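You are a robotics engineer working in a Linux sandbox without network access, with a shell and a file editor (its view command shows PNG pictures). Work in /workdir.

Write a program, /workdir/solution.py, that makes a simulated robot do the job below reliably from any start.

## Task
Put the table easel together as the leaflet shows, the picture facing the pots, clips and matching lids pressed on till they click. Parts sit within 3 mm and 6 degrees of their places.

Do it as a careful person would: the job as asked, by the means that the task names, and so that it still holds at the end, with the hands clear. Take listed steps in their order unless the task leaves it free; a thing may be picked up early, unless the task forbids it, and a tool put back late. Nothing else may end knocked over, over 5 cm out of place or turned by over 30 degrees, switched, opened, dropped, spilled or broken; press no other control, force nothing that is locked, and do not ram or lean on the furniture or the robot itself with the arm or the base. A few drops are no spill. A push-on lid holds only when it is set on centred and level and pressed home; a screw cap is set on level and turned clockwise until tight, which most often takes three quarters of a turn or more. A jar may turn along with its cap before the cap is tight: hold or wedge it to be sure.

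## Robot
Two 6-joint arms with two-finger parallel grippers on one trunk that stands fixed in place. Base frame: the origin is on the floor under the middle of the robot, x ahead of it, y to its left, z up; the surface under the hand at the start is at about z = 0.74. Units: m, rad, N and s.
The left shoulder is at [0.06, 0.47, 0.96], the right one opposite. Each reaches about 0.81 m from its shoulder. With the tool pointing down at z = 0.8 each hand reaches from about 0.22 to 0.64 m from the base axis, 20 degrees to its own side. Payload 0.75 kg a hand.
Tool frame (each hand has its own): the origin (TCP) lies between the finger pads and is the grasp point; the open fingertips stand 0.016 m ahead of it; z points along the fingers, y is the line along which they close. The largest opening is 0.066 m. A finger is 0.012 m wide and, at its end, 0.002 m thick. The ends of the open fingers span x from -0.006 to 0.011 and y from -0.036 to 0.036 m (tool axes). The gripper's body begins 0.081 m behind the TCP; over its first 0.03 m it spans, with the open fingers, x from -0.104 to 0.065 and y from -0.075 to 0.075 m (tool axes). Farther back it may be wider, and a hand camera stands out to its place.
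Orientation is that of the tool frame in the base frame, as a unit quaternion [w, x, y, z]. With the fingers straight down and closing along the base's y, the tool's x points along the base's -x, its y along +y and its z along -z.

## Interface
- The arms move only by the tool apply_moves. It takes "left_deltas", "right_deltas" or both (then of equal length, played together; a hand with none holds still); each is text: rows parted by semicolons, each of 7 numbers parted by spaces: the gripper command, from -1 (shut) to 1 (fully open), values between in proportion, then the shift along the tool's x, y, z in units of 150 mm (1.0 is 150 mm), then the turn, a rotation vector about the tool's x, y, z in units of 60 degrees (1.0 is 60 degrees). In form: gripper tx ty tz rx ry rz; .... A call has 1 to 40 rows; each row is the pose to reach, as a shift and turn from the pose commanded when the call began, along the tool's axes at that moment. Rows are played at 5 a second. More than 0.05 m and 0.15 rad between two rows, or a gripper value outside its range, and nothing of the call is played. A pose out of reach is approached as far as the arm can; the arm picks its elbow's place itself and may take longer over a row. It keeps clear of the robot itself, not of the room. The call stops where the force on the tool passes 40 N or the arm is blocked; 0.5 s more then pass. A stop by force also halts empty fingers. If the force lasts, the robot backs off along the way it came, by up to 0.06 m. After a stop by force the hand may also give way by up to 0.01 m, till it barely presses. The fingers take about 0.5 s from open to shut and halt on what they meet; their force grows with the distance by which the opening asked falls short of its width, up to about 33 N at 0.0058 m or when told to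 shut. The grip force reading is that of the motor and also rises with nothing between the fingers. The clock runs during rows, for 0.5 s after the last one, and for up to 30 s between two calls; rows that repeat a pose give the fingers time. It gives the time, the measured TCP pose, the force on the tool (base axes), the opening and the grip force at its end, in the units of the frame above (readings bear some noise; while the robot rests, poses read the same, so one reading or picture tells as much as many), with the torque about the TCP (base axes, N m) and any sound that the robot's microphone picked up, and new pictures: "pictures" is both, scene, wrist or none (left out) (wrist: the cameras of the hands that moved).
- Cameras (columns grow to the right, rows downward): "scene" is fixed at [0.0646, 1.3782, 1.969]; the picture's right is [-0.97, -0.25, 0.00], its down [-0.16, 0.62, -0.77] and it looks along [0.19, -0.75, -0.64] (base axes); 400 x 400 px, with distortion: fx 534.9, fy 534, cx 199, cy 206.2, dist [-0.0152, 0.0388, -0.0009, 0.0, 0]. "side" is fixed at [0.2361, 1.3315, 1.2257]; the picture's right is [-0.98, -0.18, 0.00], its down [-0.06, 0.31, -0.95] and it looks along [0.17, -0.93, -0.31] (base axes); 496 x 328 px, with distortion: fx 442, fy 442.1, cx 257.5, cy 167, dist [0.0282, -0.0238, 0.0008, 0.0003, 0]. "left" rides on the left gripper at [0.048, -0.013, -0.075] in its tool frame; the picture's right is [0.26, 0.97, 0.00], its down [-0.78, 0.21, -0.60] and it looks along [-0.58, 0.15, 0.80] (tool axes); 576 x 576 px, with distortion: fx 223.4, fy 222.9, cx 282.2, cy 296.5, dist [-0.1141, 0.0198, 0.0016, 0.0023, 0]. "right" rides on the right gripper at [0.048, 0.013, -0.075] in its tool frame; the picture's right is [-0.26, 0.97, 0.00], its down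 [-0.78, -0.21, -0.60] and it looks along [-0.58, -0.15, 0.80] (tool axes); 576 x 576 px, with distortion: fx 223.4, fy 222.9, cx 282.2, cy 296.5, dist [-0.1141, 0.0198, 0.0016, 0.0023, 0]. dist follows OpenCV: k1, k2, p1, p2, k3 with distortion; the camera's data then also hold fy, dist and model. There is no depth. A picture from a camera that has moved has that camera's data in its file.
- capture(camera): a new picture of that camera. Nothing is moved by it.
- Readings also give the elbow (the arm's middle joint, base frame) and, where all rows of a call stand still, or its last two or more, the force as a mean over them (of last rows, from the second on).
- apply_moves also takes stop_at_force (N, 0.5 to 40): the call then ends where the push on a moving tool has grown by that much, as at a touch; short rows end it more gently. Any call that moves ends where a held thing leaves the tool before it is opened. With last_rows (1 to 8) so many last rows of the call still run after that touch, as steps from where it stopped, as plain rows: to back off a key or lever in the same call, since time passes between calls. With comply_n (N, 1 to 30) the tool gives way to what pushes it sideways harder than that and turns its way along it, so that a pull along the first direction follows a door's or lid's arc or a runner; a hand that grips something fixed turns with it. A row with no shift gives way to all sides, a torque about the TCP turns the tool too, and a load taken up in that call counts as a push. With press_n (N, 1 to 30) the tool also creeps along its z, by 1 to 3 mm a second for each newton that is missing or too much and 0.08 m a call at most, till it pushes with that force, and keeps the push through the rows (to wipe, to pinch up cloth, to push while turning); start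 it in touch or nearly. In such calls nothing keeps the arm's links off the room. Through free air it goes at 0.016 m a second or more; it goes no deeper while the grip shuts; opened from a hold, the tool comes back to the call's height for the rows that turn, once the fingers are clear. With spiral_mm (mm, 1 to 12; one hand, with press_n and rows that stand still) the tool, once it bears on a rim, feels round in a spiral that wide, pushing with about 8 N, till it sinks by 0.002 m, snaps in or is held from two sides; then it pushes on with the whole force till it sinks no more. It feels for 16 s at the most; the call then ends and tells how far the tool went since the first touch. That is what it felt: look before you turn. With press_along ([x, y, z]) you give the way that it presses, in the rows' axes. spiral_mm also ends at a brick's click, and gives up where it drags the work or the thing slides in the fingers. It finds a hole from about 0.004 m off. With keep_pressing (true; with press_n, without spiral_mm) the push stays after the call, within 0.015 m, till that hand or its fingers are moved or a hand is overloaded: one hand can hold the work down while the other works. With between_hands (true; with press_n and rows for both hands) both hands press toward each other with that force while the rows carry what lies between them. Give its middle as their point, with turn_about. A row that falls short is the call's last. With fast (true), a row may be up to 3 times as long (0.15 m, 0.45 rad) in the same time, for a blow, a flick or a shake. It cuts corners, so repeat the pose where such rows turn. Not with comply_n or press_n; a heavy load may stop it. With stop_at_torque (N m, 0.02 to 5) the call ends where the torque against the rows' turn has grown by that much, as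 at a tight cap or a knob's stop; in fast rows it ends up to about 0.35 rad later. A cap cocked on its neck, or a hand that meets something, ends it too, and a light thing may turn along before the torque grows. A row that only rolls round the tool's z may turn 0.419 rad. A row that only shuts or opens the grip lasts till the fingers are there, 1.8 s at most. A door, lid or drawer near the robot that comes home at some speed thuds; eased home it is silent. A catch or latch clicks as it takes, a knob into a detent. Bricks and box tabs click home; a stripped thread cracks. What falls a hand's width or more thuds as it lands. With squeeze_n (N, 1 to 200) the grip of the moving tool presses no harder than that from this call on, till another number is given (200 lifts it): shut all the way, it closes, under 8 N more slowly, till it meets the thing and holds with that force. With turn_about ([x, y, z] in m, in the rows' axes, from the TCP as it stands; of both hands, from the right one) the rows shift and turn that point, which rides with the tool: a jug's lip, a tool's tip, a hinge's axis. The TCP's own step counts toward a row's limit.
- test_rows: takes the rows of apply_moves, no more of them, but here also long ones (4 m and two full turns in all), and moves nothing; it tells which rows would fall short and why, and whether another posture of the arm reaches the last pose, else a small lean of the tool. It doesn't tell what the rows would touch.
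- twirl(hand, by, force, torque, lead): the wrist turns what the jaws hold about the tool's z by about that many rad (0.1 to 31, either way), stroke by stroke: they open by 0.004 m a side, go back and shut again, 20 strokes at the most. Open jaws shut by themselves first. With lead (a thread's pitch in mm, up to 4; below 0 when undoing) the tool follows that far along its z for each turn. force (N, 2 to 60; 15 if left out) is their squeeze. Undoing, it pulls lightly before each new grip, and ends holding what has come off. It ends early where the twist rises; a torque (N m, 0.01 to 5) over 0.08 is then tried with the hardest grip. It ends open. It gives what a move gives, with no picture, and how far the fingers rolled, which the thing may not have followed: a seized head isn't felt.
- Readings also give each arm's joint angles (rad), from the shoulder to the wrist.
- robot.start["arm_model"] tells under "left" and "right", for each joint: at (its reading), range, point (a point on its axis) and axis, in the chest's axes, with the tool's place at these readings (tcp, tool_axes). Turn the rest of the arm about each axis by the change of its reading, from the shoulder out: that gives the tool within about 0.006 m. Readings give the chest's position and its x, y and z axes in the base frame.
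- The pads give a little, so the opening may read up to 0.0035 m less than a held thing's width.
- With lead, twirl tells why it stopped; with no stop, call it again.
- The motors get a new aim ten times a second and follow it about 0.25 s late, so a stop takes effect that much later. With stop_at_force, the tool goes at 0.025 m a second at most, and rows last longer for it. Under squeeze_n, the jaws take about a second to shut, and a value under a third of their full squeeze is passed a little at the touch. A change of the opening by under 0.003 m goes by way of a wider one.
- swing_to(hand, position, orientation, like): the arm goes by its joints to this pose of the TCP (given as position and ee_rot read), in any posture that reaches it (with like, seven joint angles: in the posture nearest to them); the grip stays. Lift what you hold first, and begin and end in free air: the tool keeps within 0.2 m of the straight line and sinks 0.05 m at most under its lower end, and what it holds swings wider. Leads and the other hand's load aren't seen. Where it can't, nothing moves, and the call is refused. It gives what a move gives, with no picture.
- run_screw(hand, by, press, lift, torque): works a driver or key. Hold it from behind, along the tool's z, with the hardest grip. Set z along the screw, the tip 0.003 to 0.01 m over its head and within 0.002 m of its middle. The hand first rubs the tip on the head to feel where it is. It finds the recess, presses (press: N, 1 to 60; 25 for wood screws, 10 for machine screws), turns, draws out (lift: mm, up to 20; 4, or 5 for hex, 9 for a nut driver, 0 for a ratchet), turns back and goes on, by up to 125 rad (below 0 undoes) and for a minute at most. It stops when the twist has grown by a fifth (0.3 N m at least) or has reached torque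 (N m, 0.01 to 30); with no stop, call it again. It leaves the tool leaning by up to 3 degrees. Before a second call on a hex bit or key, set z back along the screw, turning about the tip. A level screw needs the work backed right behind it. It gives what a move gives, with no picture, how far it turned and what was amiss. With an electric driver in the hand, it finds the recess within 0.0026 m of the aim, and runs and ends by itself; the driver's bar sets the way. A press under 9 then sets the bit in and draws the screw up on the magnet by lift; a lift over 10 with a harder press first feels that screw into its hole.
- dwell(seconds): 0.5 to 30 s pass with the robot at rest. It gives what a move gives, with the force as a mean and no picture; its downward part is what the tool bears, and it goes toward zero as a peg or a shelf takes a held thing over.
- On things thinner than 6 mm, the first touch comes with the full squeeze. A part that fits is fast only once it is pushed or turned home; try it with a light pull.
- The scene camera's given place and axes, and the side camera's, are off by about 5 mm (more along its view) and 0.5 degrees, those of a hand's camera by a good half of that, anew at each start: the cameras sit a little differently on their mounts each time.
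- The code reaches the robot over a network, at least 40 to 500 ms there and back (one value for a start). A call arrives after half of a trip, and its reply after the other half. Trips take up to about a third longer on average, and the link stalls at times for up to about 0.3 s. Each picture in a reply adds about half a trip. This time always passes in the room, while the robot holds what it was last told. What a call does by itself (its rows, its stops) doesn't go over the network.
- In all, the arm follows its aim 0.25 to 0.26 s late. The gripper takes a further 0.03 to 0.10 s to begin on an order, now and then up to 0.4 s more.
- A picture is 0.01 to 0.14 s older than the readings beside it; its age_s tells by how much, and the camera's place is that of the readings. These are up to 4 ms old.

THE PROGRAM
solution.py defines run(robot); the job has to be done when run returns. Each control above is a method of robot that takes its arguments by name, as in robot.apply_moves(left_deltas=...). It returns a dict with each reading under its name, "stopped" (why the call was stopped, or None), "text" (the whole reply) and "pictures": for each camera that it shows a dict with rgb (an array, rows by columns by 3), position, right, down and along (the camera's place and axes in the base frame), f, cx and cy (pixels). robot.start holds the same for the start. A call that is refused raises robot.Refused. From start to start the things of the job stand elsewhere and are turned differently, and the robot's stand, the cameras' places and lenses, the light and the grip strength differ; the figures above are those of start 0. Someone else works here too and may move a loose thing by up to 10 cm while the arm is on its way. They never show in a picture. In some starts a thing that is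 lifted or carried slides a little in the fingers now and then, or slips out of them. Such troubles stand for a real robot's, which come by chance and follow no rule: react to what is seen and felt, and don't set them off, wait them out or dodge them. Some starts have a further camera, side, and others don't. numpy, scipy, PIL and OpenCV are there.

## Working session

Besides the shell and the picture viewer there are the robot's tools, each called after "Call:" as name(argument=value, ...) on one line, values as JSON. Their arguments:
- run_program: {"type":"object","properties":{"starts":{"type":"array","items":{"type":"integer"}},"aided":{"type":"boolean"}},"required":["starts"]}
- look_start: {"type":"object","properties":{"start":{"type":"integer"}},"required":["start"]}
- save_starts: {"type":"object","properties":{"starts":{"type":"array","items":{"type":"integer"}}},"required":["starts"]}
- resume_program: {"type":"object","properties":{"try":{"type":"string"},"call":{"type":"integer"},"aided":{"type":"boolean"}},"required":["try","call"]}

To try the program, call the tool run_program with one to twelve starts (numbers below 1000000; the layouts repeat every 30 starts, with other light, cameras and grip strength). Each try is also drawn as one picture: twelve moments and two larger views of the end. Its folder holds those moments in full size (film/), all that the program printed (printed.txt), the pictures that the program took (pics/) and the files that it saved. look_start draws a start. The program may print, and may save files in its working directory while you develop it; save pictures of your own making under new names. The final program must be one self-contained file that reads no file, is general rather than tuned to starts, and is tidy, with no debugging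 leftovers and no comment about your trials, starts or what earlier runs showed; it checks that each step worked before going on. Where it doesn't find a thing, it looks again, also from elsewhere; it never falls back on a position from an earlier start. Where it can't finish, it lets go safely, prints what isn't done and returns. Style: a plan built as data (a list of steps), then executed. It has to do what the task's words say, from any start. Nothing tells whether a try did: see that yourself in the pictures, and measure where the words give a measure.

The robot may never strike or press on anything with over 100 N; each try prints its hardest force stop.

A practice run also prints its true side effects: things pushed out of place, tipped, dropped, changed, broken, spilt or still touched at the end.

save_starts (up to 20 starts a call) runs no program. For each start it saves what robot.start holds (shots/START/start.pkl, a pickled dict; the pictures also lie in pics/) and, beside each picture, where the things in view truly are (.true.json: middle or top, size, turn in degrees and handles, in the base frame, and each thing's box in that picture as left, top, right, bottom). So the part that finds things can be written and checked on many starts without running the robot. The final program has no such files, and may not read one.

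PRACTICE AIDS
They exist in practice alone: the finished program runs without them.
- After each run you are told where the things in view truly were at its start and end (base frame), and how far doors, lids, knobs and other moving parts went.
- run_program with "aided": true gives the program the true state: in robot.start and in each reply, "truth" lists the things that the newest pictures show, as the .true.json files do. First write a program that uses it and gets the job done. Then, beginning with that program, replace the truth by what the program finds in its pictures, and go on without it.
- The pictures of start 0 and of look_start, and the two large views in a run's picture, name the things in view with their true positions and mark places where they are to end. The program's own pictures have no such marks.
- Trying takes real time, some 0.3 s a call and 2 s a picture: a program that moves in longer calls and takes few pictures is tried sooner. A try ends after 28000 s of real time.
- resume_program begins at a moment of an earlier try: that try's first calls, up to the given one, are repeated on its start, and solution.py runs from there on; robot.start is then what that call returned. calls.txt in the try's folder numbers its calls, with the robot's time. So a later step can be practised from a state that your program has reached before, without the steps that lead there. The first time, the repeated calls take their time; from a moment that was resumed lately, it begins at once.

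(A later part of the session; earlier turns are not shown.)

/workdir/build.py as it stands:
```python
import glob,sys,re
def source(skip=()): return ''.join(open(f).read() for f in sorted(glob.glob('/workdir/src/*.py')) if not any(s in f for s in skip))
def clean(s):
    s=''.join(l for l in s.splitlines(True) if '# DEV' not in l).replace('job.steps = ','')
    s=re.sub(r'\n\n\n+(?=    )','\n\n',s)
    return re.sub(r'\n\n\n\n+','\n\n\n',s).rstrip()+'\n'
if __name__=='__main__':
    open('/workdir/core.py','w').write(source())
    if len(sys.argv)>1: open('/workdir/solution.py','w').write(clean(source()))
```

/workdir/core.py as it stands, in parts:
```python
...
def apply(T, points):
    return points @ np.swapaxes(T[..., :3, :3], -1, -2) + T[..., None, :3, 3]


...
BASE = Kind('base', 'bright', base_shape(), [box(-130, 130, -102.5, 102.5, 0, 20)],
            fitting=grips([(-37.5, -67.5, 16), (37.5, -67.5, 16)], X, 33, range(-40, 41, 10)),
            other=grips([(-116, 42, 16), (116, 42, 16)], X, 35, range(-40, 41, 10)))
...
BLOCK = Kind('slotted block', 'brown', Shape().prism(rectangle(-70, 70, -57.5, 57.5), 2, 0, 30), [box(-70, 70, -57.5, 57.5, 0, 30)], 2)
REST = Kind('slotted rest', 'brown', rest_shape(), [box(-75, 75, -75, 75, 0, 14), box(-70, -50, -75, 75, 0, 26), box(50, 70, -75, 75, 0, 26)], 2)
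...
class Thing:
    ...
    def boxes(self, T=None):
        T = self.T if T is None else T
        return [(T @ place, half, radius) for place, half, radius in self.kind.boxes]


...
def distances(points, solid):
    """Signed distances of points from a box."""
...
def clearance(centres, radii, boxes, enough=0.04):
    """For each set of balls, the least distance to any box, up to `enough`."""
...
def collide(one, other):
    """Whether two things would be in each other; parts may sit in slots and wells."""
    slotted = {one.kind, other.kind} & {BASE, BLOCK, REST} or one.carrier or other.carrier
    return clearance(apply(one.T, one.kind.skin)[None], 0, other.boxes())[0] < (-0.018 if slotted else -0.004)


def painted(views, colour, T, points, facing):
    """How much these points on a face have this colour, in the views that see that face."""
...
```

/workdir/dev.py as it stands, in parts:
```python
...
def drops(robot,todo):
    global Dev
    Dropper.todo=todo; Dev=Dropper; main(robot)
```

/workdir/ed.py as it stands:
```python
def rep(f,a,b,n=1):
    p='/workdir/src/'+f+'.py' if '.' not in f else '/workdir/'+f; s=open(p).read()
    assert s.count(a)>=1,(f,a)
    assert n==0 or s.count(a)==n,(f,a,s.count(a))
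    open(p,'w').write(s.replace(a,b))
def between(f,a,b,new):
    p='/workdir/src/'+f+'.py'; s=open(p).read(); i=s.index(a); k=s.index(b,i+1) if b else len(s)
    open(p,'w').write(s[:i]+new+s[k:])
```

Call:
run_program(starts=[0,4,12,15,19])

```text
start 0: the program ran to its end; ended at 1219 s after 482 calls; force stops 0; side effects: none; picture: runs/055_start0/film.png
truly, at the start (base frame, m): easel base middle [0.438, 0.041, 0.75], turned -92.0 degrees; green easel side middle [0.505, -0.204, 0.833], turned -89.0 degrees; green easel side middle [0.507, -0.274, 0.833], turned -89.0 degrees; orange cross rail middle [0.29, 0.259, 0.757], turned -85.0 degrees; orange cross rail middle [0.551, 0.375, 0.757], turned 119.0 degrees; picture board middle [0.511, 0.344, 0.828], turned -73.0 degrees; yellow paint pot middle [0.671, -0.292, 0.762], turned 22.0 degrees; red paint pot middle [0.412, -0.136, 0.762], turned 108.0 degrees; brown paint pot middle [0.389, -0.249, 0.762], turned -18.0 degrees; black picture clip middle [0.614, 0.217, 0.755], turned -111.0 degrees; black picture clip middle [0.372, 0.461, 0.755], turned -168.0 degrees; yellow pot lid middle [0.221, 0.157, 0.746], turned -146.0 degrees; red pot lid middle [0.267, 0.013, 0.746], turned 0.0 degrees; brown pot lid middle [0.28, -0.119, 0.746], turned -168.0 degrees; slotted rest middle [0.461, 0.329, 0.753], turned -73.0 degrees; slotted block middle [0.517, -0.239, 0.755], turned -89.0 degrees
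truly, at the end (base frame, m): easel base middle [0.477, 0.056, 0.75], turned -44.0 degrees; green easel side middle [0.623, -0.051, 0.758], turned -67.0 degrees; green easel side middle [0.561, 0.014, 0.823], turned -45.0 degrees; orange cross rail middle [0.525, 0.092, 0.841], turned 136.0 degrees; orange cross rail middle [0.467, 0.047, 0.778], turned -45.0 degrees; picture board middle [0.484, 0.073, 0.844], turned -45.0 degrees; yellow paint pot middle [0.671, -0.292, 0.762], turned 22.0 degrees; red paint pot middle [0.349, -0.229, 0.762], turned 108.0 degrees; brown paint pot middle [0.389, -0.249, 0.762], turned -18.0 degrees; black picture clip middle [0.614, 0.217, 0.755], turned -111.0 degrees; black picture clip middle [0.451, 0.136, 0.901], turned 135.0 degrees; yellow pot lid middle [0.221, 0.157, 0.746], turned -146.0 degrees; red pot lid middle [0.267, 0.013, 0.746], turned 0.0 degrees; brown pot lid middle [0.28, -0.119, 0.746], turned -168.0 degrees; slotted rest middle [0.461, 0.329, 0.753], turned -73.0 degrees; slotted block middle [0.517, -0.239, 0.755], turned -89.0 degrees
no DROP side [ 0.48 -0.1   0.91]
the right arm was held up
the side has slipped out
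the side is nowhere to be seen
no hand can bring the side there
the left clip is not quite in its place
no hand can bring the clip there
no DROP red pot [ 0.34 -0.21  0.87]
the right arm was held up
no hand can bring the red pot there
the red pot has slipped out
no hand can bring the clip there
END not done: ['left clip', 'right clip', 'yellow pot', 'red pot', 'brown pot', 'yellow lid', 'red lid', 'brown lid'] cpu 274

start 4: the program ran to its end; ended at 475 s after 228 calls; force stops 0; side effects: none; picture: runs/055_start4/film.png
truly, at the start (base frame, m): easel base middle [0.523, 0.04, 0.75], turned 3.0 degrees; green easel side middle [0.48, -0.25, 0.833], turned -93.0 degrees; green easel side middle [0.477, -0.32, 0.833], turned -93.0 degrees; orange cross rail middle [0.467, 0.303, 0.771], turned -88.0 degrees; orange cross rail middle [0.247, 0.215, 0.757], turned -88.0 degrees; picture board middle [0.519, 0.305, 0.828], turned -88.0 degrees; yellow paint pot middle [0.362, -0.306, 0.762], turned -34.0 degrees; red paint pot middle [0.32, -0.126, 0.762], turned -27.0 degrees; brown paint pot middle [0.613, -0.184, 0.762], turned 69.0 degrees; black picture clip middle [0.329, 0.315, 0.755], turned 55.0 degrees; black picture clip middle [0.577, 0.299, 0.755], turned 179.0 degrees; yellow pot lid middle [0.634, -0.319, 0.746], turned -61.0 degrees; red pot lid middle [0.465, -0.132, 0.746], turned -145.0 degrees; brown pot lid middle [0.271, -0.229, 0.746], turned 66.0 degrees; slotted block middle [0.489, -0.285, 0.755], turned -93.0 degrees; slotted rest middle [0.467, 0.303, 0.753], turned -88.0 degrees
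truly, at the end (base frame, m): easel base middle [0.462, 0.037, 0.75], turned -25.0 degrees; green easel side middle [0.321, -0.2, 0.749], turned -134.0 degrees; green easel side middle [0.477, -0.32, 0.833], turned -93.0 degrees; orange cross rail middle [0.467, 0.303, 0.771], turned -88.0 degrees; orange cross rail middle [0.247, 0.215, 0.757], turned -88.0 degrees; picture board middle [0.519, 0.305, 0.828], turned -88.0 degrees; yellow paint pot middle [0.362, -0.306, 0.762], turned -34.0 degrees; red paint pot middle [0.325, -0.13, 0.762], turned -21.0 degrees; brown paint pot middle [0.613, -0.184, 0.762], turned 69.0 degrees; black picture clip middle [0.329, 0.315, 0.755], turned 55.0 degrees; black picture clip middle [0.577, 0.299, 0.755], turned 179.0 degrees; yellow pot lid middle [0.634, -0.319, 0.746], turned -61.0 degrees; red pot lid middle [0.465, -0.132, 0.746], turned -145.0 degrees; brown pot lid middle [0.292, -0.296, 0.747], turned 66.0 degrees; slotted rest middle [0.467, 0.303, 0.753], turned -88.0 degrees; slotted block middle [0.489, -0.285, 0.755], turned -93.0 degrees
no DROP side [ 0.46 -0.03  0.92]
the right arm was held up
the base or the left side cannot be made out
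the side is not where it was set down
END not done: ['left side', 'right side', 'top rail', 'lower rail', 'picture', 'left clip', 'right clip', 'yellow pot', 'red pot', 'brown pot', 'yello

start 12: the program ran to its end; ended at 825 s after 426 calls; force stops 3, the hardest at 47 N; side effects: none; picture: runs/055_start12/film.png
truly, at the start (base frame, m): easel base middle [0.515, -0.002, 0.75], turned 1.0 degrees; green easel side middle [0.395, -0.197, 0.833], turned -57.0 degrees; green easel side middle [0.433, -0.256, 0.833], turned -57.0 degrees; orange cross rail middle [0.469, 0.313, 0.771], turned -95.0 degrees; orange cross rail middle [0.316, 0.129, 0.757], turned 107.0 degrees; picture board middle [0.521, 0.308, 0.828], turned -95.0 degrees; yellow paint pot middle [0.477, -0.372, 0.762], turned -55.0 degrees; red paint pot middle [0.603, -0.22, 0.762], turned -134.0 degrees; brown paint pot middle [0.281, -0.274, 0.762], turned -153.0 degrees; black picture clip middle [0.315, 0.468, 0.755], turned -114.0 degrees; black picture clip middle [0.614, 0.345, 0.755], turned 90.0 degrees; yellow pot lid middle [0.279, -0.164, 0.746], turned 139.0 degrees; red pot lid middle [0.291, -0.056, 0.746], turned 50.0 degrees; brown pot lid middle [0.374, -0.373, 0.746], turned -154.0 degrees; slotted rest middle [0.469, 0.313, 0.753], turned -95.0 degrees; slotted block middle [0.424, -0.22, 0.755], turned -57.0 degrees
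truly, at the end (base frame, m): easel base middle [0.358, -0.001, 0.75], turned -9.0 degrees; green easel side middle [0.377, -0.19, 0.774], turned -54.0 degrees; green easel side middle [0.45, 0.013, 0.824], turned -9.0 degrees; orange cross rail middle [0.356, -0.009, 0.778], turned 167.0 degrees; orange cross rail middle [0.376, 0.059, 0.841], turned 169.0 degrees; picture board middle [0.364, 0.025, 0.844], turned -16.0 degrees; yellow paint pot middle [0.477, -0.372, 0.762], turned -55.0 degrees; red paint pot middle [0.603, -0.22, 0.762], turned -134.0 degrees; brown paint pot middle [0.281, -0.274, 0.762], turned -153.0 degrees; black picture clip middle [0.315, 0.468, 0.755], turned -114.0 degrees; black picture clip middle [0.614, 0.345, 0.755], turned 90.0 degrees; yellow pot lid middle [0.279, -0.164, 0.746], turned 139.0 degrees; red pot lid middle [0.548, -0.504, 0.746], turned -2.0 degrees; brown pot lid middle [0.374, -0.373, 0.746], turned -154.0 degrees; slotted rest middle [0.467, 0.314, 0.753], turned -95.0 degrees; slotted block middle [0.423, -0.221, 0.755], turned -57.0 degrees
no DROP side [ 0.39 -0.15  0.9 ]
the right arm was held up
the side has slipped out
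the side is not in its place
the picture is not quite in its place
the picture is not between the fingers
the picture is not in its place
no hand can bring the picture there
the picture is not in its place
   #376 apply_moves stopped: stopped in row 15 (right hand): the force on the tool passed its limit at 47 N (the readings are from after the stop); th
the right arm was held up: stopped in row 15 (right hand): the force on the tool passed its limit at 47 N (the readings are from after the stop); the 
the picture is nowhere to be seen
   #378 apply_moves stopped: stopped in row 5 (right hand): the force on the tool passed its limit at 40 N (the readings are from after the stop); the
the right arm was held up: stopped in row 5 (right hand): the force on the tool passed its limit at 40 N (the readings are from after the stop); the c
the picture is nowhere to be seen
   #380 apply_moves stopped: stopped in row 5 (right hand): the force on the tool passed its limit at 40 N (the readings are from after the stop); the
the right arm was held up: stopped in row 5 (right hand): the force on the tool passed its limit at 40 N (the readings are from after the stop); the c
the picture is nowhere to be seen
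END not done: ['picture', 'left clip', 'right clip', 'yellow pot', 'red pot', 'brown pot', 'yellow lid', 'red lid', 'brown lid'] cpu 238

start 15: the program ran to its end; ended at 1120 s after 584 calls; force stops 0; side effects: none; picture: runs/055_start15/film.png
truly, at the start (base frame, m): easel base middle [0.443, -0.1, 0.75], turned -90.0 degrees; green easel side middle [0.544, -0.369, 0.833], turned -110.0 degrees; green easel side middle [0.52, -0.435, 0.833], turned -110.0 degrees; orange cross rail middle [0.537, 0.221, 0.771], turned -63.0 degrees; orange cross rail middle [0.369, 0.321, 0.757], turned -105.0 degrees; picture board middle [0.584, 0.244, 0.828], turned -63.0 degrees; yellow paint pot middle [0.302, -0.441, 0.762], turned 55.0 degrees; red paint pot middle [0.401, -0.276, 0.762], turned 154.0 degrees; brown paint pot middle [0.272, -0.111, 0.762], turned 177.0 degrees; black picture clip middle [0.292, -0.006, 0.755], turned -71.0 degrees; black picture clip middle [0.244, 0.079, 0.755], turned -2.0 degrees; yellow pot lid middle [0.59, -0.208, 0.746], turned -165.0 degrees; red pot lid middle [0.424, -0.355, 0.746], turned 170.0 degrees; brown pot lid middle [0.319, -0.33, 0.746], turned -54.0 degrees; slotted block middle [0.543, -0.406, 0.755], turned -110.0 degrees; slotted rest middle [0.537, 0.221, 0.753], turned -63.0 degrees
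truly, at the end (base frame, m): easel base middle [0.457, -0.099, 0.75], turned -118.0 degrees; green easel side middle [0.599, -0.222, 0.757], turned 58.0 degrees; green easel side middle [0.439, -0.196, 0.824], turned -118.0 degrees; orange cross rail middle [0.446, -0.094, 0.778], turned 61.0 degrees; orange cross rail middle [0.501, -0.141, 0.841], turned -117.0 degrees; picture board middle [0.477, -0.108, 0.845], turned -121.0 degrees; yellow paint pot middle [0.302, -0.441, 0.762], turned 55.0 degrees; red paint pot middle [0.401, -0.276, 0.762], turned 154.0 degrees; brown paint pot middle [0.263, -0.075, 0.762], turned 179.0 degrees; black picture clip middle [0.292, -0.006, 0.755], turned -71.0 degrees; black picture clip middle [0.376, 0.153, 0.755], turned -5.0 degrees; yellow pot lid middle [0.589, -0.208, 0.746], turned -165.0 degrees; red pot lid middle [0.424, -0.355, 0.746], turned 170.0 degrees; brown pot lid middle [0.319, -0.33, 0.746], turned -54.0 degrees; slotted block middle [0.543, -0.406, 0.755], turned -110.0 degrees; slotted rest middle [0.539, 0.221, 0.753], turned -64.0 degrees
no DROP side [ 0.52 -0.12  0.91]
the right arm was held up
the side has slipped out
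the side is not in its place
the picture is not quite in its place
no hand can bring the clip there
no DROP brown pot [ 0.27 -0.11  0.81]
the right arm was held up
no hand can bring the brown pot there
the brown pot has slipped out
no hand can bring the clip there
END not done: ['picture', 'left clip', 'right clip', 'yellow pot', 'red pot', 'brown pot', 'yellow lid', 'red lid', 'brown lid'] cpu 228

start 19: the program ran to its end; ended at 418 s after 182 calls; force stops 0; side effects: none; picture: runs/055_start19/film.png
truly, at the start (base frame, m): easel base middle [0.479, -0.024, 0.75], turned 83.0 degrees; green easel side middle [0.545, -0.316, 0.833], turned -77.0 degrees; green easel side middle [0.561, -0.384, 0.833], turned -77.0 degrees; orange cross rail middle [0.344, 0.322, 0.757], turned -131.0 degrees; orange cross rail middle [0.444, 0.261, 0.757], turned 93.0 degrees; picture board middle [0.656, 0.244, 0.828], turned -89.0 degrees; yellow paint pot middle [0.525, -0.469, 0.762], turned -165.0 degrees; red paint pot middle [0.652, -0.13, 0.762], turned 95.0 degrees; brown paint pot middle [0.306, -0.157, 0.762], turned -23.0 degrees; black picture clip middle [0.329, 0.09, 0.755], turned 10.0 degrees; black picture clip middle [0.514, 0.373, 0.755], turned 10.0 degrees; yellow pot lid middle [0.365, -0.299, 0.746], turned -151.0 degrees; red pot lid middle [0.38, -0.215, 0.746], turned 19.0 degrees; brown pot lid middle [0.346, -0.406, 0.746], turned 130.0 degrees; slotted block middle [0.564, -0.347, 0.755], turned -77.0 degrees
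truly, at the end (base frame, m): easel base middle [0.417, -0.024, 0.75], turned -23.0 degrees; green easel side middle [0.625, -0.157, 0.744], turned 104.0 degrees; green easel side middle [0.346, 0.038, 0.823], turned -24.0 degrees; orange cross rail middle [0.344, 0.322, 0.757], turned -131.0 degrees; orange cross rail middle [0.444, 0.261, 0.757], turned 93.0 degrees; picture board middle [0.656, 0.244, 0.828], turned -89.0 degrees; yellow paint pot middle [0.525, -0.469, 0.762], turned -165.0 degrees; red paint pot middle [0.642, -0.114, 0.768], turned 78.0 degrees; brown paint pot middle [0.306, -0.157, 0.762], turned -23.0 degrees; black picture clip middle [0.376, 0.193, 0.755], turned -52.0 degrees; black picture clip middle [0.514, 0.373, 0.755], turned 10.0 degrees; yellow pot lid middle [0.365, -0.299, 0.746], turned -151.0 degrees; red pot lid middle [0.38, -0.215, 0.746], turned 19.0 degrees; brown pot lid middle [0.346, -0.406, 0.746], turned 130.0 degrees; slotted block middle [0.563, -0.348, 0.755], turned -76.0 degrees
no DROP side [ 0.58 -0.27  0.93]
the right arm was held up
the side has slipped out
no hand can bring the side there
no DROP red pot [ 0.65 -0.11  0.82]
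the right arm was held up
no hand can bring the red pot there
the red pot has slipped out
no hand can bring the side there
END not done: ['right side', 'top rail', 'lower rail', 'picture', 'left clip', 'right clip', 'yellow pot', 'red pot', 'brown pot', 'yellow lid', 'red
```

```bash
cd /workdir && for s in 0 12 15; do echo == $s; grep -v "^    \(line\|close\|in \|down\|ease\|push\|look\)" runs/055_start$s/log.txt | sed -n 1,42p | cut -c1-170; done
```

```text
== 0
  base [0.43 0.05] -91 -> [0.43 0.07] -51 []
  slide left True 9 of 9
  #36 confirm base True [ -0.2  -0.3  -0.3 | -0.1   0.0  -0.1]
  #38 confirm base True [ -0.2  -0.5   0.3 |  0.0  -0.0  -0.0]
  width 0.0331
  base [0.43 0.07] -52 -> [0.43 0.07] -52 []
left side
  leg side [ 0.5  -0.19  0.76] right [ 0. 14. 75.] lean 60 variant 0 [0.4  0.16 0.75] True None
  #46 confirm side True [ -0.4   0.4  -0.1 |  0.4  -0.2   0.1]
  #48 confirm side True [  0.0   0.0  -0.1 | -0.0   0.0   0.1]
  width 0.0082
no DROP side [ 0.48 -0.1   0.91]
   #54 apply_moves stopped: None ['heard: thud']
the right arm was held up
the side has slipped out
  #64 confirm yellow pot True [  0.2  -0.8  -0.9 |  0.0  -0.1   0.0]
  #64 confirm red lid True [  0.1  -0.1   0.5 |  0.3  -0.0   0.0]
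  #64 confirm brown lid True [  0.0  -0.1  -0.9 |  0.1  -0.2   0.0]
left side
  leg side [ 0.51 -0.26  0.76] right [  0.  14. 100.] lean 60 variant 0 [0.4  0.16 0.75] True None
  #101 confirm side True [ -0.6   0.7   1.5 |  0.1   0.3   0.4]
  #103 confirm side True [ -0.1  -0.2   0.3 |  0.1   0.3  -0.0]
  width 0.0082
    left [-0.1  0.1  0.3 -0.   0.  -0.1] [np.float64(0.83), np.float64(0.83)]
right side
the side is nowhere to be seen
  #133 confirm picture True [ -0.2  -0.6   0.8 | -0.1  -0.1   0.1]
  #133 confirm rail True [ -0.0   0.3   0.2 |  0.2   0.1  -0.0]
  #133 confirm brown pot True [  0.0  -0.7  -0.2 | -0.1  -0.1   0.0]
  #133 confirm red lid True [ -0.4   0.1  -0.8 |  0.0  -0.1   0.0]
right side
no hand can bring the side there
  base [0.44 0.07] -52 -> [0.44 0.07] -52 []
right side
no hand can bring the side there
  base [0.44 0.07] -52 -> [0.44 0.07] -52 []
right side
no hand can bring the side there
right side
  leg side [0.4  0.16 0.75] right [  0.  14. 120.] lean 50 variant 0 [0.51 0.01 0.75] True None
  #143 confirm side True [  0.3   0.7  -0.5 |  0.4  -0.2   0.5]
  #145 confirm side True [ -0.2   0.2  -0.6 | -0.2   0.2   0.2]
== 12
  base [ 0.52 -0.  ] 1 -> [ 0.36 -0.  ] -9 ['rail', 'red lid']
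  leg rail [0.32 0.13 0.74] left [ 0.  0. 20.] lean 0 variant 1 [0.32 0.29 0.74] True None
  #36 confirm rail True [ -0.0   0.6   1.2 |  0.3  -1.7  -0.0]
  #38 confirm rail True [  0.3  -0.5  -0.9 | -0.2   0.3   0.0]
  width 0.0079
  #49 confirm rail True [  1.6   1.4   0.4 | -1.8   0.5   0.3]
  leg red lid [ 0.29 -0.06  0.74] right [0. 0. 8.] lean 0 variant 15 [ 0.55 -0.51  0.74] True None
  #51 confirm red lid True [  0.6   0.5  -0.7 | -0.0   0.1  -0.1]
  #53 confirm red lid True [ -0.3  -0.0   0.4 | -0.0  -0.0  -0.0]
  width 0.0425
  #64 confirm red lid True [  1.2   0.2   0.1 |  0.3   0.6   0.0]
  slide right True 17 of 17
  #67 confirm base True [ -0.1   0.4   0.3 |  0.0  -0.1  -0.0]
  #69 confirm base True [  0.0  -0.2   0.3 |  0.0   0.0   0.0]
  width 0.0331
  base [ 0.36 -0.  ] -9 -> [ 0.36 -0.  ] -9 []
left side
  leg side [ 0.4  -0.2   0.76] right [ 0. 14. 75.] lean 20 variant 0 [0.27 0.04 0.75] True None
  #77 confirm side True [ -0.7  -0.1   0.6 | -0.2   0.3  -0.1]
  #79 confirm side True [  0.0   0.1   0.1 |  0.0  -0.2  -0.0]
  width 0.0079
no DROP side [ 0.39 -0.15  0.9 ]
the right arm was held up
the side has slipped out
  #92 confirm yellow lid True [ -0.4   0.2  -0.1 |  0.1  -0.0  -0.0]
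left side
  leg side [ 0.43 -0.26  0.76] right [ 0. 13. 50.] lean 30 variant 0 [0.27 0.04 0.75] True None
  #105 confirm side True [ -0.4   0.0   0.3 | -0.1   0.2   0.0]
  #107 confirm side True [ -0.2  -0.2   0.3 | -0.1   0.2   0.1]
  width 0.0079
    left [ 0.1  0.6  0.3 -0.1  0.  -0.2] [np.float64(0.91)]
right side
  leg side [ 0.43 -0.26  0.76] right [  0.  13. 100.] lean 30 variant 0 [0.45 0.01 0.75] True None
  #131 confirm side False [  0.0   0.0   0.0 |  0.0   0.0   0.0]
the side is not in its place
right side
  leg side [0.28 0.04 0.75] left [  0.  14. 100.] lean 30 variant 0 [0.45 0.01 0.75] True None
  #141 confirm side True [ -1.6   3.3  -4.3 |  1.5  -0.0  -1.5]
  #143 confirm side True [ -0.3   0.4   0.6 |  0.1   0.3   0.2]
  width 0.0079
    left [ 0.4 -0.  -0.4 -0.  -0.1  0.2] [np.float64(0.85)]
top rail
== 15
  base [ 0.44 -0.1 ] -90 -> [ 0.44 -0.06] -80 []
  slide right True 5 of 5
  #36 confirm base True [ -0.6   0.1  -0.2 | -0.0  -0.1  -0.0]
  #38 confirm base True [  0.1   0.0   0.1 | -0.0  -0.0   0.0]
  width 0.0332
  base [ 0.45 -0.07] -82 -> [ 0.45 -0.07] -82 []
left side
  leg side [ 0.55 -0.37  0.76] right [ 0. 14. 50.] lean 40 variant 0 [0.46 0.03 0.75] True None
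  #46 confirm side True [ -0.7  -0.1  -0.1 |  0.1   0.1  -0.1]
  #48 confirm side True [ -0.1   0.0  -0.2 | -0.1   0.0  -0.1]
  width 0.008
no DROP side [ 0.52 -0.12  0.91]
the right arm was held up
the side has slipped out
  #61 confirm side True [ -0.1  -1.3   0.4 | -0.2  -0.1  -0.6]
left side
  leg side [ 0.52 -0.44  0.76] right [ 0. 14. 75.] lean 40 variant 0 [0.46 0.03 0.75] True None
  #63 confirm side True [  0.9   0.6   0.3 | -0.3  -0.6   0.6]
  #65 confirm side True [  0.5  -0.2  -1.3 |  0.0   0.1   0.1]
  width 0.008
    left [-0.4  0.5  0.2 -0.  -0.1 -0.2] [np.float64(0.85), np.float64(0.85)]
right side
  leg side [ 0.52 -0.43  0.76] right [ 0. 13. 50.] lean 30 variant 0 [ 0.49 -0.15  0.75] True None
  #88 confirm side False [  0.0   0.0   0.0 |  0.0   0.0   0.0]
the side is not in its place
  #98 confirm brown pot True [ -1.6   1.0   1.8 |  0.0  -0.9  -0.0]
  #98 confirm yellow lid True [ -0.4  -0.5   0.9 |  0.2   0.0   0.0]
  #98 confirm red lid True [ -1.7   0.5  -1.5 | -0.2  -0.1   0.0]
right side
  leg side [0.47 0.02 0.75] right [ 0. 14. 50.] lean 40 variant 0 [ 0.49 -0.15  0.75] True None
  #100 confirm side True [  0.8   1.9  -0.1 |  0.7  -0.3  -0.8]
  #102 confirm side True [ -0.2   0.2  -0.3 |  0.2   0.2   0.2]
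  width 0.008
    left [ 0.   0.5 -0.  -0.1 -0.  -0.4] [np.float64(0.89)]
top rail
  leg rail [0.37 0.32 0.74] left [20.  0. 20.] lean 50 variant 0 [ 0.51 -0.05  0.88] True None
  #155 confirm rail True [  0.9  -1.0  -0.5 | -0.0  -0.0  -0.0]
  #157 confirm rail True [ -0.1   0.2  -0.3 |  0.2   0.1   0.0]
  width 0.0078
    left [-0.4  0.5  0.2 -0.  -0.1 -0.2] [ 1.3  0.7  0.8 -0.  -4.1  0.1] [0. 0. 0. 0. 0. 0.] [np.float64(0.3), np.float64(0.26)]
    left [-0.4  0.5  0.2 -0.  -0.1 -0.2] [ 0.6  0.7  0.4  0.4 -4.  -0.2] [ 0.6  0.4 -0.5 -1.  -2.1 -0.9] [np.float64(0.62), np.float64(0.62)]
lower rail
```

```bash
cd /workdir && for r in 031_start10 031_start2 031_start23 044_start14; do echo == $r $(awk '/slipped/{exit} /^  leg|^  slide/{printf "%s/%s ",$2,($0~/ left /?"L":"R")}' runs/$r/log.txt); n=$(grep -m1 "held thing left" runs/$r/log.txt | grep -o "#[0-9]*" | tr -d '#'); awk -v n=$n '$1>=n-3 && $1<=n' runs/$r/calls.txt | cut -c1-100; done; echo; cat runs/0[3-5]*/log.txt | grep "^  leg" | awk '{print ($3~/pot|lid/?$3:$2)}' | sort | uniq -c; grep -B8 -A2 "held thing left" runs/031_start10/log.txt | cut -c1-150 | head -30
```

```text
== 031_start10 rail/L left/L left/L side/R side/R rail/L rail/L
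150 309.8 s apply_moves
151 311.4 s apply_moves
152 313.1 s apply_moves
153 314.1 s apply_moves
== 031_start2 red/R yellow/R clip/L right/R right/R right/R side/R side/R rail/L
166 268.9 s apply_moves
167 270.3 s apply_moves
168 273.7 s apply_moves
169 277.0 s apply_moves
== 031_start23 left/L side/R side/R rail/L
110 228.4 s apply_moves
111 230.1 s apply_moves
112 234.6 s apply_moves
113 236.9 s apply_moves
== 044_start14 rail/L brown/R clip/R right/R right/R side/R side/R rail/L
156 263.4 s apply_moves
157 264.2 s apply_moves
158 265.6 s apply_moves
159 269.0 s apply_moves

    183 clip
    180 lid
     82 picture
    207 pot
    236 rail
    153 side
    down   [[-1.1, 1.1, 0.2], [-1.1, 1.8, -0.3]] [0.1 0.2 0.2] [-5.5  5.5  5. ] []
    ease   [[-0.0, 0.9, 0.2], [-0.0, 1.3, 0.0]] [0.1 0.  0.1] [-12.4  14.3   0.6] []
    left [ 0.2  0.5 -0.3  0.  -0.4 -0.2] [ 0.5  0.8  0.2  0.2 -0.3 -0.3] [-0.4  0.1  0.3  0.2 -0.2 -0.1] [np.float64(0.96)]
lower rail
  leg rail [0.61 0.54 0.74] left [ 0.  0. 20.] lean 10 variant 1 [0.44 0.06 0.76] True None
  #147 confirm rail True [ -0.9   1.7  -0.6 |  0.6   0.5  -0.2]
  #149 confirm rail True [ -0.3   0.4  -0.1 | -0.3  -0.2   0.0]
the rail has slipped out
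   #153 apply_moves stopped: stopped in row 1 (left hand): the held thing left the tool; the commanded pose is now the measured one []
lower rail
  leg rail [0.61 0.54 0.74] left [ 0.  0. 20.] lean 10 variant 1 [0.44 0.06 0.76] True None
```

```bash
cd /workdir && python3 - <<'E'
from ed import *
rep('f_seek','''    slotted = {one.kind, other.kind} & {BASE, BLOCK, REST} or one.carrier or other.carrier
    return clearance(apply(one.T, one.kind.skin)[None], 0, other.boxes())[0] < (-0.018 if slotted else -0.004)
''','''    slotted = {one.kind, other.kind} & {BASE, BLOCK, REST} or one.carrier or other.carrier
    gaps = np.min([distances(apply(one.T, one.kind.skin), solid) for solid in other.boxes()], 0)
    same = one.kind.shape is other.kind.shape and np.mean(gaps < 0.002) > 0.55
    return same or gaps.min() < (-0.018 if slotted else -0.004)
''')
E
python3 build.py; cat > solution.py <<'E'
import sys; sys.path.insert(0,'/workdir')
from dev import *
def run(robot): drops(robot,['rail'])
E
```

```text
(no output)
```

Call:
run_program(starts=[2,10,14,23,16,18,21,27])

```text
start 2: the program ran to its end; ended at 1717 s after 884 calls; force stops 0; side effects: ea lid brown on the floor; picture: runs/056_start2/film.png
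truly, at the start (base frame, m): easel base middle [0.604, -0.042, 0.75], turned -101.0 degrees; green easel side middle [0.572, -0.275, 0.833], turned -72.0 degrees; green easel side middle [0.594, -0.341, 0.833], turned -72.0 degrees; orange cross rail middle [0.547, 0.151, 0.744], turned 19.0 degrees; orange cross rail middle [0.473, 0.341, 0.757], turned 93.0 degrees; picture board middle [0.67, 0.291, 0.828], turned -77.0 degrees; yellow paint pot middle [0.465, -0.395, 0.762], turned 88.0 degrees; red paint pot middle [0.455, -0.257, 0.762], turned -170.0 degrees; brown paint pot middle [0.713, -0.283, 0.762], turned 2.0 degrees; black picture clip middle [0.378, 0.038, 0.755], turned 141.0 degrees; black picture clip middle [0.365, 0.154, 0.755], turned 84.0 degrees; yellow pot lid middle [0.427, -0.096, 0.746], turned -104.0 degrees; red pot lid middle [0.402, -0.451, 0.746], turned 77.0 degrees; brown pot lid middle [0.388, -0.343, 0.746], turned 55.0 degrees; slotted block middle [0.593, -0.305, 0.755], turned -72.0 degrees
truly, at the end (base frame, m): easel base middle [0.424, -0.086, 0.75], turned -81.0 degrees; green easel side middle [0.467, -0.17, 0.823], turned -80.0 degrees; green easel side middle [0.438, 0.007, 0.823], turned -80.0 degrees; orange cross rail middle [0.41, -0.089, 0.779], turned -81.0 degrees; orange cross rail middle [0.482, -0.076, 0.895], turned -81.0 degrees; picture board middle [0.439, -0.083, 0.855], turned -81.0 degrees; yellow paint pot middle [0.346, -0.022, 0.768], turned 166.0 degrees; red paint pot middle [0.357, -0.096, 0.768], turned -122.0 degrees; brown paint pot middle [0.369, -0.17, 0.768], turned -49.0 degrees; black picture clip middle [0.469, -0.139, 0.92], turned -81.0 degrees; black picture clip middle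 [0.45, -0.02, 0.92], turned 99.0 degrees; yellow pot lid middle [0.346, -0.022, 0.789], turned -72.0 degrees; red pot lid middle [0.357, -0.096, 0.789], turned -169.0 degrees; brown pot lid middle [0.298, -0.382, 0.006], turned 77.0 degrees; slotted block middle [0.592, -0.305, 0.755], turned -72.0 degrees
no DROP rail [0.54 0.2  0.9 ]
the left arm was held up
the rail has slipped out
   #337 apply_moves stopped: stopped in row 8 (right hand): the held thing left the tool; the commanded pose is now the measured one ['heard: thud, th
the right arm was held up: stopped in row 8 (right hand): the held thing left the tool; the commanded pose is now the measured one
the yellow pot has slipped out
the brown lid is nowhere to be seen
END not done: ['brown lid'] cpu 340

start 10: the program ran to its end; ended at 891 s after 465 calls; force stops 0; side effects: none; picture: runs/056_start10/film.png
truly, at the start (base frame, m): easel base middle [0.52, 0.076, 0.75], turned 176.0 degrees; green easel side middle [0.58, -0.177, 0.833], turned -87.0 degrees; green easel side middle [0.583, -0.247, 0.833], turned -87.0 degrees; orange cross rail middle [0.63, 0.313, 0.757], turned -122.0 degrees; orange cross rail middle [0.296, 0.241, 0.757], turned -89.0 degrees; picture board middle [0.585, 0.363, 0.828], turned -104.0 degrees; yellow paint pot middle [0.344, -0.245, 0.762], turned -146.0 degrees; red paint pot middle [0.689, -0.083, 0.762], turned -3.0 degrees; brown paint pot middle [0.477, -0.319, 0.762], turned -81.0 degrees; black picture clip middle [0.409, 0.377, 0.755], turned 127.0 degrees; black picture clip middle [0.361, 0.468, 0.755], turned 5.0 degrees; yellow pot lid middle [0.442, -0.148, 0.746], turned -120.0 degrees; red pot lid middle [0.459,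 -0.224, 0.746], turned 15.0 degrees; brown pot lid middle [0.352, -0.159, 0.746], turned 90.0 degrees; slotted rest middle [0.534, 0.376, 0.753], turned -104.0 degrees
truly, at the end (base frame, m): easel base middle [0.443, 0.049, 0.75], turned -46.0 degrees; green easel side middle [0.402, 0.134, 0.823], turned -46.0 degrees; green easel side middle [0.527, 0.004, 0.823], turned -46.0 degrees; orange cross rail middle [0.434, 0.04, 0.779], turned 134.0 degrees; orange cross rail middle [0.486, 0.09, 0.895], turned -46.0 degrees; picture board middle [0.457, 0.062, 0.856], turned -46.0 degrees; yellow paint pot middle [0.343, 0.057, 0.768], turned -90.0 degrees; red paint pot middle [0.395, 0.002, 0.768], turned 100.0 degrees; brown paint pot middle [0.447, -0.053, 0.768], turned -95.0 degrees; black picture clip middle [0.511, 0.031, 0.922], turned 134.0 degrees; black picture clip middle [0.428, 0.117, 0.922], turned -46.0 degrees; yellow pot lid middle [0.343, 0.057, 0.789], turned -73.0 degrees; red pot lid middle [0.395, 0.002, 0.789], turned 89.0 degrees; brown pot lid middle [0.447, -0.053, 0.789], turned 74.0 degrees; slotted rest middle [0.534, 0.376, 0.753], turned -104.0 degrees
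no DROP rail [0.39 0.17 0.95]
the left arm was held up
the rail has slipped out
the yellow lid is not in its place
END not done: [] cpu 162

start 14: the program ran to its end; ended at 757 s after 488 calls; force stops 0; side effects: none; picture: runs/056_start14/film.png
truly, at the start (base frame, m): easel base middle [0.574, -0.034, 0.75], turned -97.0 degrees; green easel side middle [0.63, -0.265, 0.833], turned -73.0 degrees; green easel side middle [0.651, -0.332, 0.833], turned -73.0 degrees; orange cross rail middle [0.514, 0.25, 0.771], turned -69.0 degrees; orange cross rail middle [0.355, 0.083, 0.757], turned -93.0 degrees; picture board middle [0.563, 0.269, 0.828], turned -69.0 degrees; yellow paint pot middle [0.371, -0.201, 0.762], turned 23.0 degrees; red paint pot middle [0.438, -0.229, 0.762], turned 172.0 degrees; brown paint pot middle [0.399, -0.43, 0.762], turned 118.0 degrees; black picture clip middle [0.325, 0.224, 0.755], turned 171.0 degrees; black picture clip middle [0.423, -0.061, 0.755], turned 162.0 degrees; yellow pot lid middle [0.62, -0.432, 0.746], turned -135.0 degrees; red pot lid middle [0.48, -0.357, 0.746], turned -42.0 degrees; brown pot lid middle [0.362, -0.051, 0.746], turned 70.0 degrees; slotted rest middle [0.514, 0.25, 0.753], turned -69.0 degrees
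truly, at the end (base frame, m): easel base middle [0.462, 0.003, 0.75], turned -39.0 degrees; green easel side middle [0.41, 0.083, 0.823], turned -38.0 degrees; green easel side middle [0.551, -0.03, 0.823], turned -38.0 degrees; orange cross rail middle [0.454, -0.008, 0.779], turned 141.0 degrees; orange cross rail middle [0.499, 0.05, 0.895], turned 141.0 degrees; picture board middle [0.472, 0.019, 0.856], turned -39.0 degrees; yellow paint pot middle [0.361, -0.003, 0.768], turned 94.0 degrees; red paint pot middle [0.42, -0.049, 0.768], turned 108.0 degrees; brown paint pot middle [0.479, -0.096, 0.768], turned 175.0 degrees; black picture clip middle [0.437, 0.071, 0.922], turned -40.0 degrees; black picture clip middle [0.53, -0.005, 0.922], turned -39.0 degrees; yellow pot lid middle [0.361, -0.003, 0.789], turned -169.0 degrees; red pot lid middle [0.42, -0.049, 0.789], turned -24.0 degrees; brown pot lid middle [0.479, -0.096, 0.789], turned 32.0 degrees; slotted rest middle [0.514, 0.25, 0.753], turned -69.0 degrees
no DROP rail [0.41 0.21 0.86]
the left arm was held up
the rail has slipped out
the brown pot is not in its place
END not done: [] cpu 145

start 23: the program ran to its end; ended at 1045 s after 560 calls; force stops 0; side effects: none; picture: runs/056_start23/film.png
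truly, at the start (base frame, m): easel base middle [0.422, 0.1, 0.75], turned 173.0 degrees; green easel side middle [0.49, -0.222, 0.833], turned -90.0 degrees; green easel side middle [0.489, -0.292, 0.833], turned -90.0 degrees; orange cross rail middle [0.262, 0.453, 0.757], turned -110.0 degrees; orange cross rail middle [0.622, 0.297, 0.757], turned 91.0 degrees; picture board middle [0.487, 0.378, 0.828], turned -66.0 degrees; yellow paint pot middle [0.699, -0.215, 0.762], turned -51.0 degrees; red paint pot middle [0.608, 0.049, 0.762], turned -5.0 degrees; brown paint pot middle [0.319, -0.076, 0.762], turned 94.0 degrees; black picture clip middle [0.311, 0.298, 0.755], turned 67.0 degrees; black picture clip middle [0.261, 0.282, 0.755], turned 5.0 degrees; yellow pot lid middle [0.593, -0.078, 0.746], turned -105.0 degrees; red pot lid middle [0.446, -0.113, 0.746], turned -114.0 degrees; brown pot lid middle [0.279, -0.422, 0.746], turned 9.0 degrees; slotted rest middle [0.439, 0.357, 0.753], turned -66.0 degrees; slotted block middle [0.5, -0.257, 0.755], turned -90.0 degrees
truly, at the end (base frame, m): easel base middle [0.383, 0.055, 0.75], turned -50.0 degrees; green easel side middle [0.348, 0.144, 0.823], turned -51.0 degrees; green easel side middle [0.463, 0.005, 0.823], turned -51.0 degrees; orange cross rail middle [0.429, 0.093, 0.895], turned -50.0 degrees; orange cross rail middle [0.373, 0.047, 0.779], turned 130.0 degrees; picture board middle [0.398, 0.067, 0.856], turned -50.0 degrees; yellow paint pot middle [0.283, 0.071, 0.768], turned 6.0 degrees; red paint pot middle [0.33, 0.012, 0.768], turned 72.0 degrees; brown paint pot middle [0.378, -0.046, 0.768], turned 40.0 degrees; black picture clip middle [0.45, 0.032, 0.922],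 turned 130.0 degrees; black picture clip middle [0.374, 0.124, 0.922], turned -50.0 degrees; yellow pot lid middle [0.283, 0.071, 0.789], turned -80.0 degrees; red pot lid middle [0.33, 0.012, 0.789], turned -13.0 degrees; brown pot lid middle [0.378, -0.046, 0.789], turned -57.0 degrees; slotted rest middle [0.439, 0.357, 0.753], turned -66.0 degrees; slotted block middle [0.5, -0.257, 0.755], turned -90.0 degrees
no DROP rail [0.31 0.43 0.83]
the left arm was held up
the rail has slipped out
the top rail does not go in
END not done: [] cpu 180

start 16: the program ran to its end; ended at 474 s after 188 calls; force stops 0; side effects: none; picture: runs/056_start16/film.png
truly, at the start (base frame, m): easel base middle [0.451, -0.071, 0.75], turned -89.0 degrees; green easel side middle [0.525, -0.269, 0.833], turned -111.0 degrees; green easel side middle [0.5, -0.335, 0.833], turned -111.0 degrees; orange cross rail middle [0.658, 0.126, 0.757], turned -105.0 degrees; orange cross rail middle [0.308, 0.121, 0.757], turned -98.0 degrees; picture board middle [0.573, 0.275, 0.828], turned -88.0 degrees; yellow paint pot middle [0.398, -0.478, 0.762], turned -160.0 degrees; red paint pot middle [0.374, -0.34, 0.762], turned 116.0 degrees; brown paint pot middle [0.599, -0.162, 0.762], turned -18.0 degrees; black picture clip middle [0.632, 0.292, 0.755], turned 15.0 degrees; black picture clip middle [0.392, 0.358, 0.755], turned 43.0 degrees; yellow pot lid middle [0.597, -0.443, 0.746], turned -128.0 degrees; red pot lid middle [0.36, -0.25, 0.746], turned 119.0 degrees; brown pot lid middle [0.285, -0.192, 0.746], turned 166.0 degrees; slotted block middle [0.523, -0.306, 0.755], turned -111.0 degrees; slotted rest middle [0.521, 0.273, 0.753], turned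 -88.0 degrees
truly, at the end (base frame, m): easel base middle [0.415, 0.003, 0.75], turned -52.0 degrees; green easel side middle [0.494, -0.05, 0.823], turned -52.0 degrees; green easel side middle [0.382, 0.092, 0.823], turned -52.0 degrees; orange cross rail middle [0.638, 0.128, 0.744], turned 77.0 degrees; orange cross rail middle [0.462, 0.04, 0.895], turned 128.0 degrees; picture board middle [0.566, 0.275, 0.828], turned -88.0 degrees; yellow paint pot middle [0.398, -0.478, 0.762], turned -160.0 degrees; red paint pot middle [0.374, -0.34, 0.762], turned 116.0 degrees; brown paint pot middle [0.599, -0.162, 0.762], turned -18.0 degrees; black picture clip middle [0.624, 0.313, 0.749], turned 47.0 degrees; black picture clip middle [0.392, 0.358, 0.755], turned 43.0 degrees; yellow pot lid middle [0.597, -0.443, 0.746], turned -128.0 degrees; red pot lid middle [0.36, -0.25, 0.746], turned 119.0 degrees; brown pot lid middle [0.285, -0.192, 0.746], turned 166.0 degrees; slotted block middle [0.523, -0.306, 0.755], turned -111.0 degrees; slotted rest middle [0.521, 0.273, 0.753], turned -88.0 degrees
no DROP rail [0.59 0.27 0.98]
the left arm was held up
the rail has slipped out
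no hand can bring the rail there
END not done: ['lower rail', 'picture', 'left clip', 'right clip', 'yellow pot', 'red pot', 'brown pot', 'yellow lid', 'red lid', 'brown lid'] cpu 156

start 18: the program ran to its end; ended at 846 s after 526 calls; force stops 0; side effects: none; picture: runs/056_start18/film.png
truly, at the start (base frame, m): easel base middle [0.568, -0.023, 0.75], turned 97.0 degrees; green easel side middle [0.657, -0.227, 0.833], turned -96.0 degrees; green easel side middle [0.649, -0.297, 0.833], turned -96.0 degrees; orange cross rail middle [0.372, 0.193, 0.757], turned 90.0 degrees; orange cross rail middle [0.342, 0.232, 0.757], turned -92.0 degrees; picture board middle [0.693, 0.282, 0.828], turned -59.0 degrees; yellow paint pot middle [0.36, -0.327, 0.762], turned 80.0 degrees; red paint pot middle [0.369, -0.067, 0.762], turned 12.0 degrees; brown paint pot middle [0.415, -0.437, 0.762], turned -162.0 degrees; black picture clip middle [0.367, -0.01, 0.755], turned -67.0 degrees; black picture clip middle [0.45, 0.159, 0.755], turned 16.0 degrees; yellow pot lid middle [0.339, -0.458, 0.746], turned 62.0 degrees; red pot lid middle [0.457, -0.257, 0.746], turned -82.0 degrees; brown pot lid middle [0.716, -0.458, 0.746], turned -85.0 degrees; slotted block middle [0.664, -0.263, 0.755], turned -96.0 degrees; slotted rest middle [0.648, 0.255, 0.753], turned -59.0 degrees
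truly, at the end (base frame, m): easel base middle [0.423, -0.074, 0.75], turned -97.0 degrees; green easel side middle [0.463, 0.012, 0.823], turned -97.0 degrees; green easel side middle [0.442, -0.167, 0.823], turned -97.0 degrees; orange cross rail middle [0.482, -0.081, 0.895], turned 83.0 degrees; orange cross rail middle [0.41, -0.073, 0.779], turned 83.0 degrees; picture board middle [0.442, -0.078, 0.856], turned -97.0 degrees; yellow paint pot middle [0.365, 0.009, 0.768], turned 136.0 degrees; red paint pot middle [0.357, -0.065, 0.768], turned 50.0 degrees; brown paint pot middle [0.348, -0.14, 0.768], turned -64.0 degrees; black picture clip middle [0.452, -0.14, 0.922], turned -97.0 degrees; black picture clip middle [0.467, -0.02, 0.922], turned -97.0 degrees; yellow pot lid middle [0.365, 0.009, 0.789], turned 100.0 degrees; red pot lid middle [0.357, -0.065, 0.789], turned -29.0 degrees; brown pot lid middle [0.348, -0.14, 0.789], turned -36.0 degrees
no DROP rail [0.46 0.04 0.94]
the right arm was held up
the rail has slipped out
the picture is not quite in its place
END not done: [] cpu 170

start 21: the program ran to its end; ended at 354 s after 161 calls; force stops 0; side effects: none; picture: runs/056_start21/film.png
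truly, at the start (base frame, m): easel base middle [0.571, 0.046, 0.75], turned -2.0 degrees; green easel side middle [0.623, -0.137, 0.833], turned -115.0 degrees; green easel side middle [0.594, -0.201, 0.833], turned -115.0 degrees; orange cross rail middle [0.641, 0.293, 0.757], turned -76.0 degrees; orange cross rail middle [0.5, 0.313, 0.771], turned -76.0 degrees; picture board middle [0.601, 0.339, 0.828], turned -76.0 degrees; yellow paint pot middle [0.367, -0.059, 0.762], turned 0.0 degrees; red paint pot middle [0.324, 0.109, 0.762], turned -69.0 degrees; brown paint pot middle [0.427, -0.346, 0.762], turned 78.0 degrees; black picture clip middle [0.405, 0.405, 0.755], turned -87.0 degrees; black picture clip middle [0.358, 0.188, 0.755], turned -55.0 degrees; yellow pot lid middle [0.547, -0.321, 0.746], turned -33.0 degrees; red pot lid middle [0.374, -0.163, 0.746], turned 180.0 degrees; brown pot lid middle [0.473, -0.163, 0.746], turned 133.0 degrees; slotted rest middle [0.55, 0.326, 0.753], turned -76.0 degrees
truly, at the end (base frame, m): easel base middle [0.487, 0.049, 0.75], turned -41.0 degrees; green easel side middle [0.574, 0.012, 0.823], turned -41.0 degrees; green easel side middle [0.438, 0.13, 0.823], turned -41.0 degrees; orange cross rail middle [0.712, 0.317, 0.744], turned -93.0 degrees; orange cross rail middle [0.526, 0.095, 0.895], turned -41.0 degrees; picture board middle [0.603, 0.34, 0.828], turned -76.0 degrees; yellow paint pot middle [0.367, -0.059, 0.762], turned 0.0 degrees; red paint pot middle [0.324, 0.109, 0.762], turned -69.0 degrees; brown paint pot middle [0.427, -0.346, 0.762], turned 78.0 degrees; black picture clip middle [0.405, 0.405, 0.755], turned -87.0 degrees; black picture clip middle [0.358, 0.188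, 0.755], turned -55.0 degrees; yellow pot lid middle [0.547, -0.321, 0.746], turned -33.0 degrees; red pot lid middle [0.374, -0.163, 0.746], turned 180.0 degrees; brown pot lid middle [0.473, -0.163, 0.746], turned 133.0 degrees; slotted rest middle [0.552, 0.327, 0.753], turned -76.0 degrees
no DROP rail [0.69 0.33 0.93]
the left arm was held up
the rail has slipped out
no hand can bring the rail there
END not done: ['lower rail', 'picture', 'left clip', 'right clip', 'yellow pot', 'red pot', 'brown pot', 'yellow lid', 'red lid', 'brown lid'] cpu 142

start 27: the program ran to its end; ended at 840 s after 462 calls; force stops 0; side effects: none; picture: runs/056_start27/film.png
truly, at the start (base frame, m): easel base middle [0.502, -0.017, 0.75], turned 170.0 degrees; green easel side middle [0.433, -0.312, 0.833], turned -121.0 degrees; green easel side middle [0.397, -0.372, 0.833], turned -121.0 degrees; orange cross rail middle [0.5, 0.244, 0.771], turned -97.0 degrees; orange cross rail middle [0.323, 0.016, 0.757], turned -96.0 degrees; picture board middle [0.551, 0.238, 0.828], turned -97.0 degrees; yellow paint pot middle [0.271, -0.319, 0.762], turned 13.0 degrees; red paint pot middle [0.636, -0.21, 0.762], turned 99.0 degrees; brown paint pot middle [0.356, -0.19, 0.762], turned 103.0 degrees; black picture clip middle [0.282, 0.246, 0.755], turned 62.0 degrees; black picture clip middle [0.317, 0.339, 0.755], turned -48.0 degrees; yellow pot lid middle [0.268, -0.391, 0.746], turned -107.0 degrees; red pot lid middle [0.259, 0.042, 0.746], turned 92.0 degrees; brown pot lid middle [0.458, -0.193, 0.746], turned -127.0 degrees; slotted rest middle [0.5, 0.244, 0.753], turned -97.0 degrees; slotted block middle [0.425, -0.348, 0.755], turned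 -121.0 degrees
truly, at the end (base frame, m): easel base middle [0.325, 0.071, 0.75], turned -81.0 degrees; green easel side middle [0.341, 0.164, 0.823], turned -81.0 degrees; green easel side middle [0.367, -0.014, 0.823], turned -81.0 degrees; orange cross rail middle [0.385, 0.08, 0.895], turned -81.0 degrees; orange cross rail middle [0.312, 0.069, 0.779], turned 99.0 degrees; picture board middle [0.344, 0.074, 0.856], turned -81.0 degrees; yellow paint pot middle [0.247, 0.134, 0.768], turned -11.0 degrees; red paint pot middle [0.258, 0.06, 0.768], turned 132.0 degrees; brown paint pot middle [0.269, -0.013, 0.768], turned -179.0 degrees; black picture clip middle [0.353, 0.136, 0.922], turned 98.0 degrees; black picture clip middle [0.37, 0.017, 0.922], turned 98.0 degrees; yellow pot lid middle [0.247, 0.134, 0.789], turned -146.0 degrees; red pot lid middle [0.258, 0.06, 0.789], turned 72.0 degrees; brown pot lid middle [0.269, -0.013, 0.789], turned -29.0 degrees; slotted block middle [0.425, -0.347, 0.755], turned -121.0 degrees; slotted rest middle [0.501, 0.244, 0.753], turned -97.0 degrees
no DROP rail [ 0.5  -0.15  0.81]
the right arm was held up
the rail has slipped out
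the rail is not in its place
no hand can bring the rail there
END not done: [] cpu 210
```

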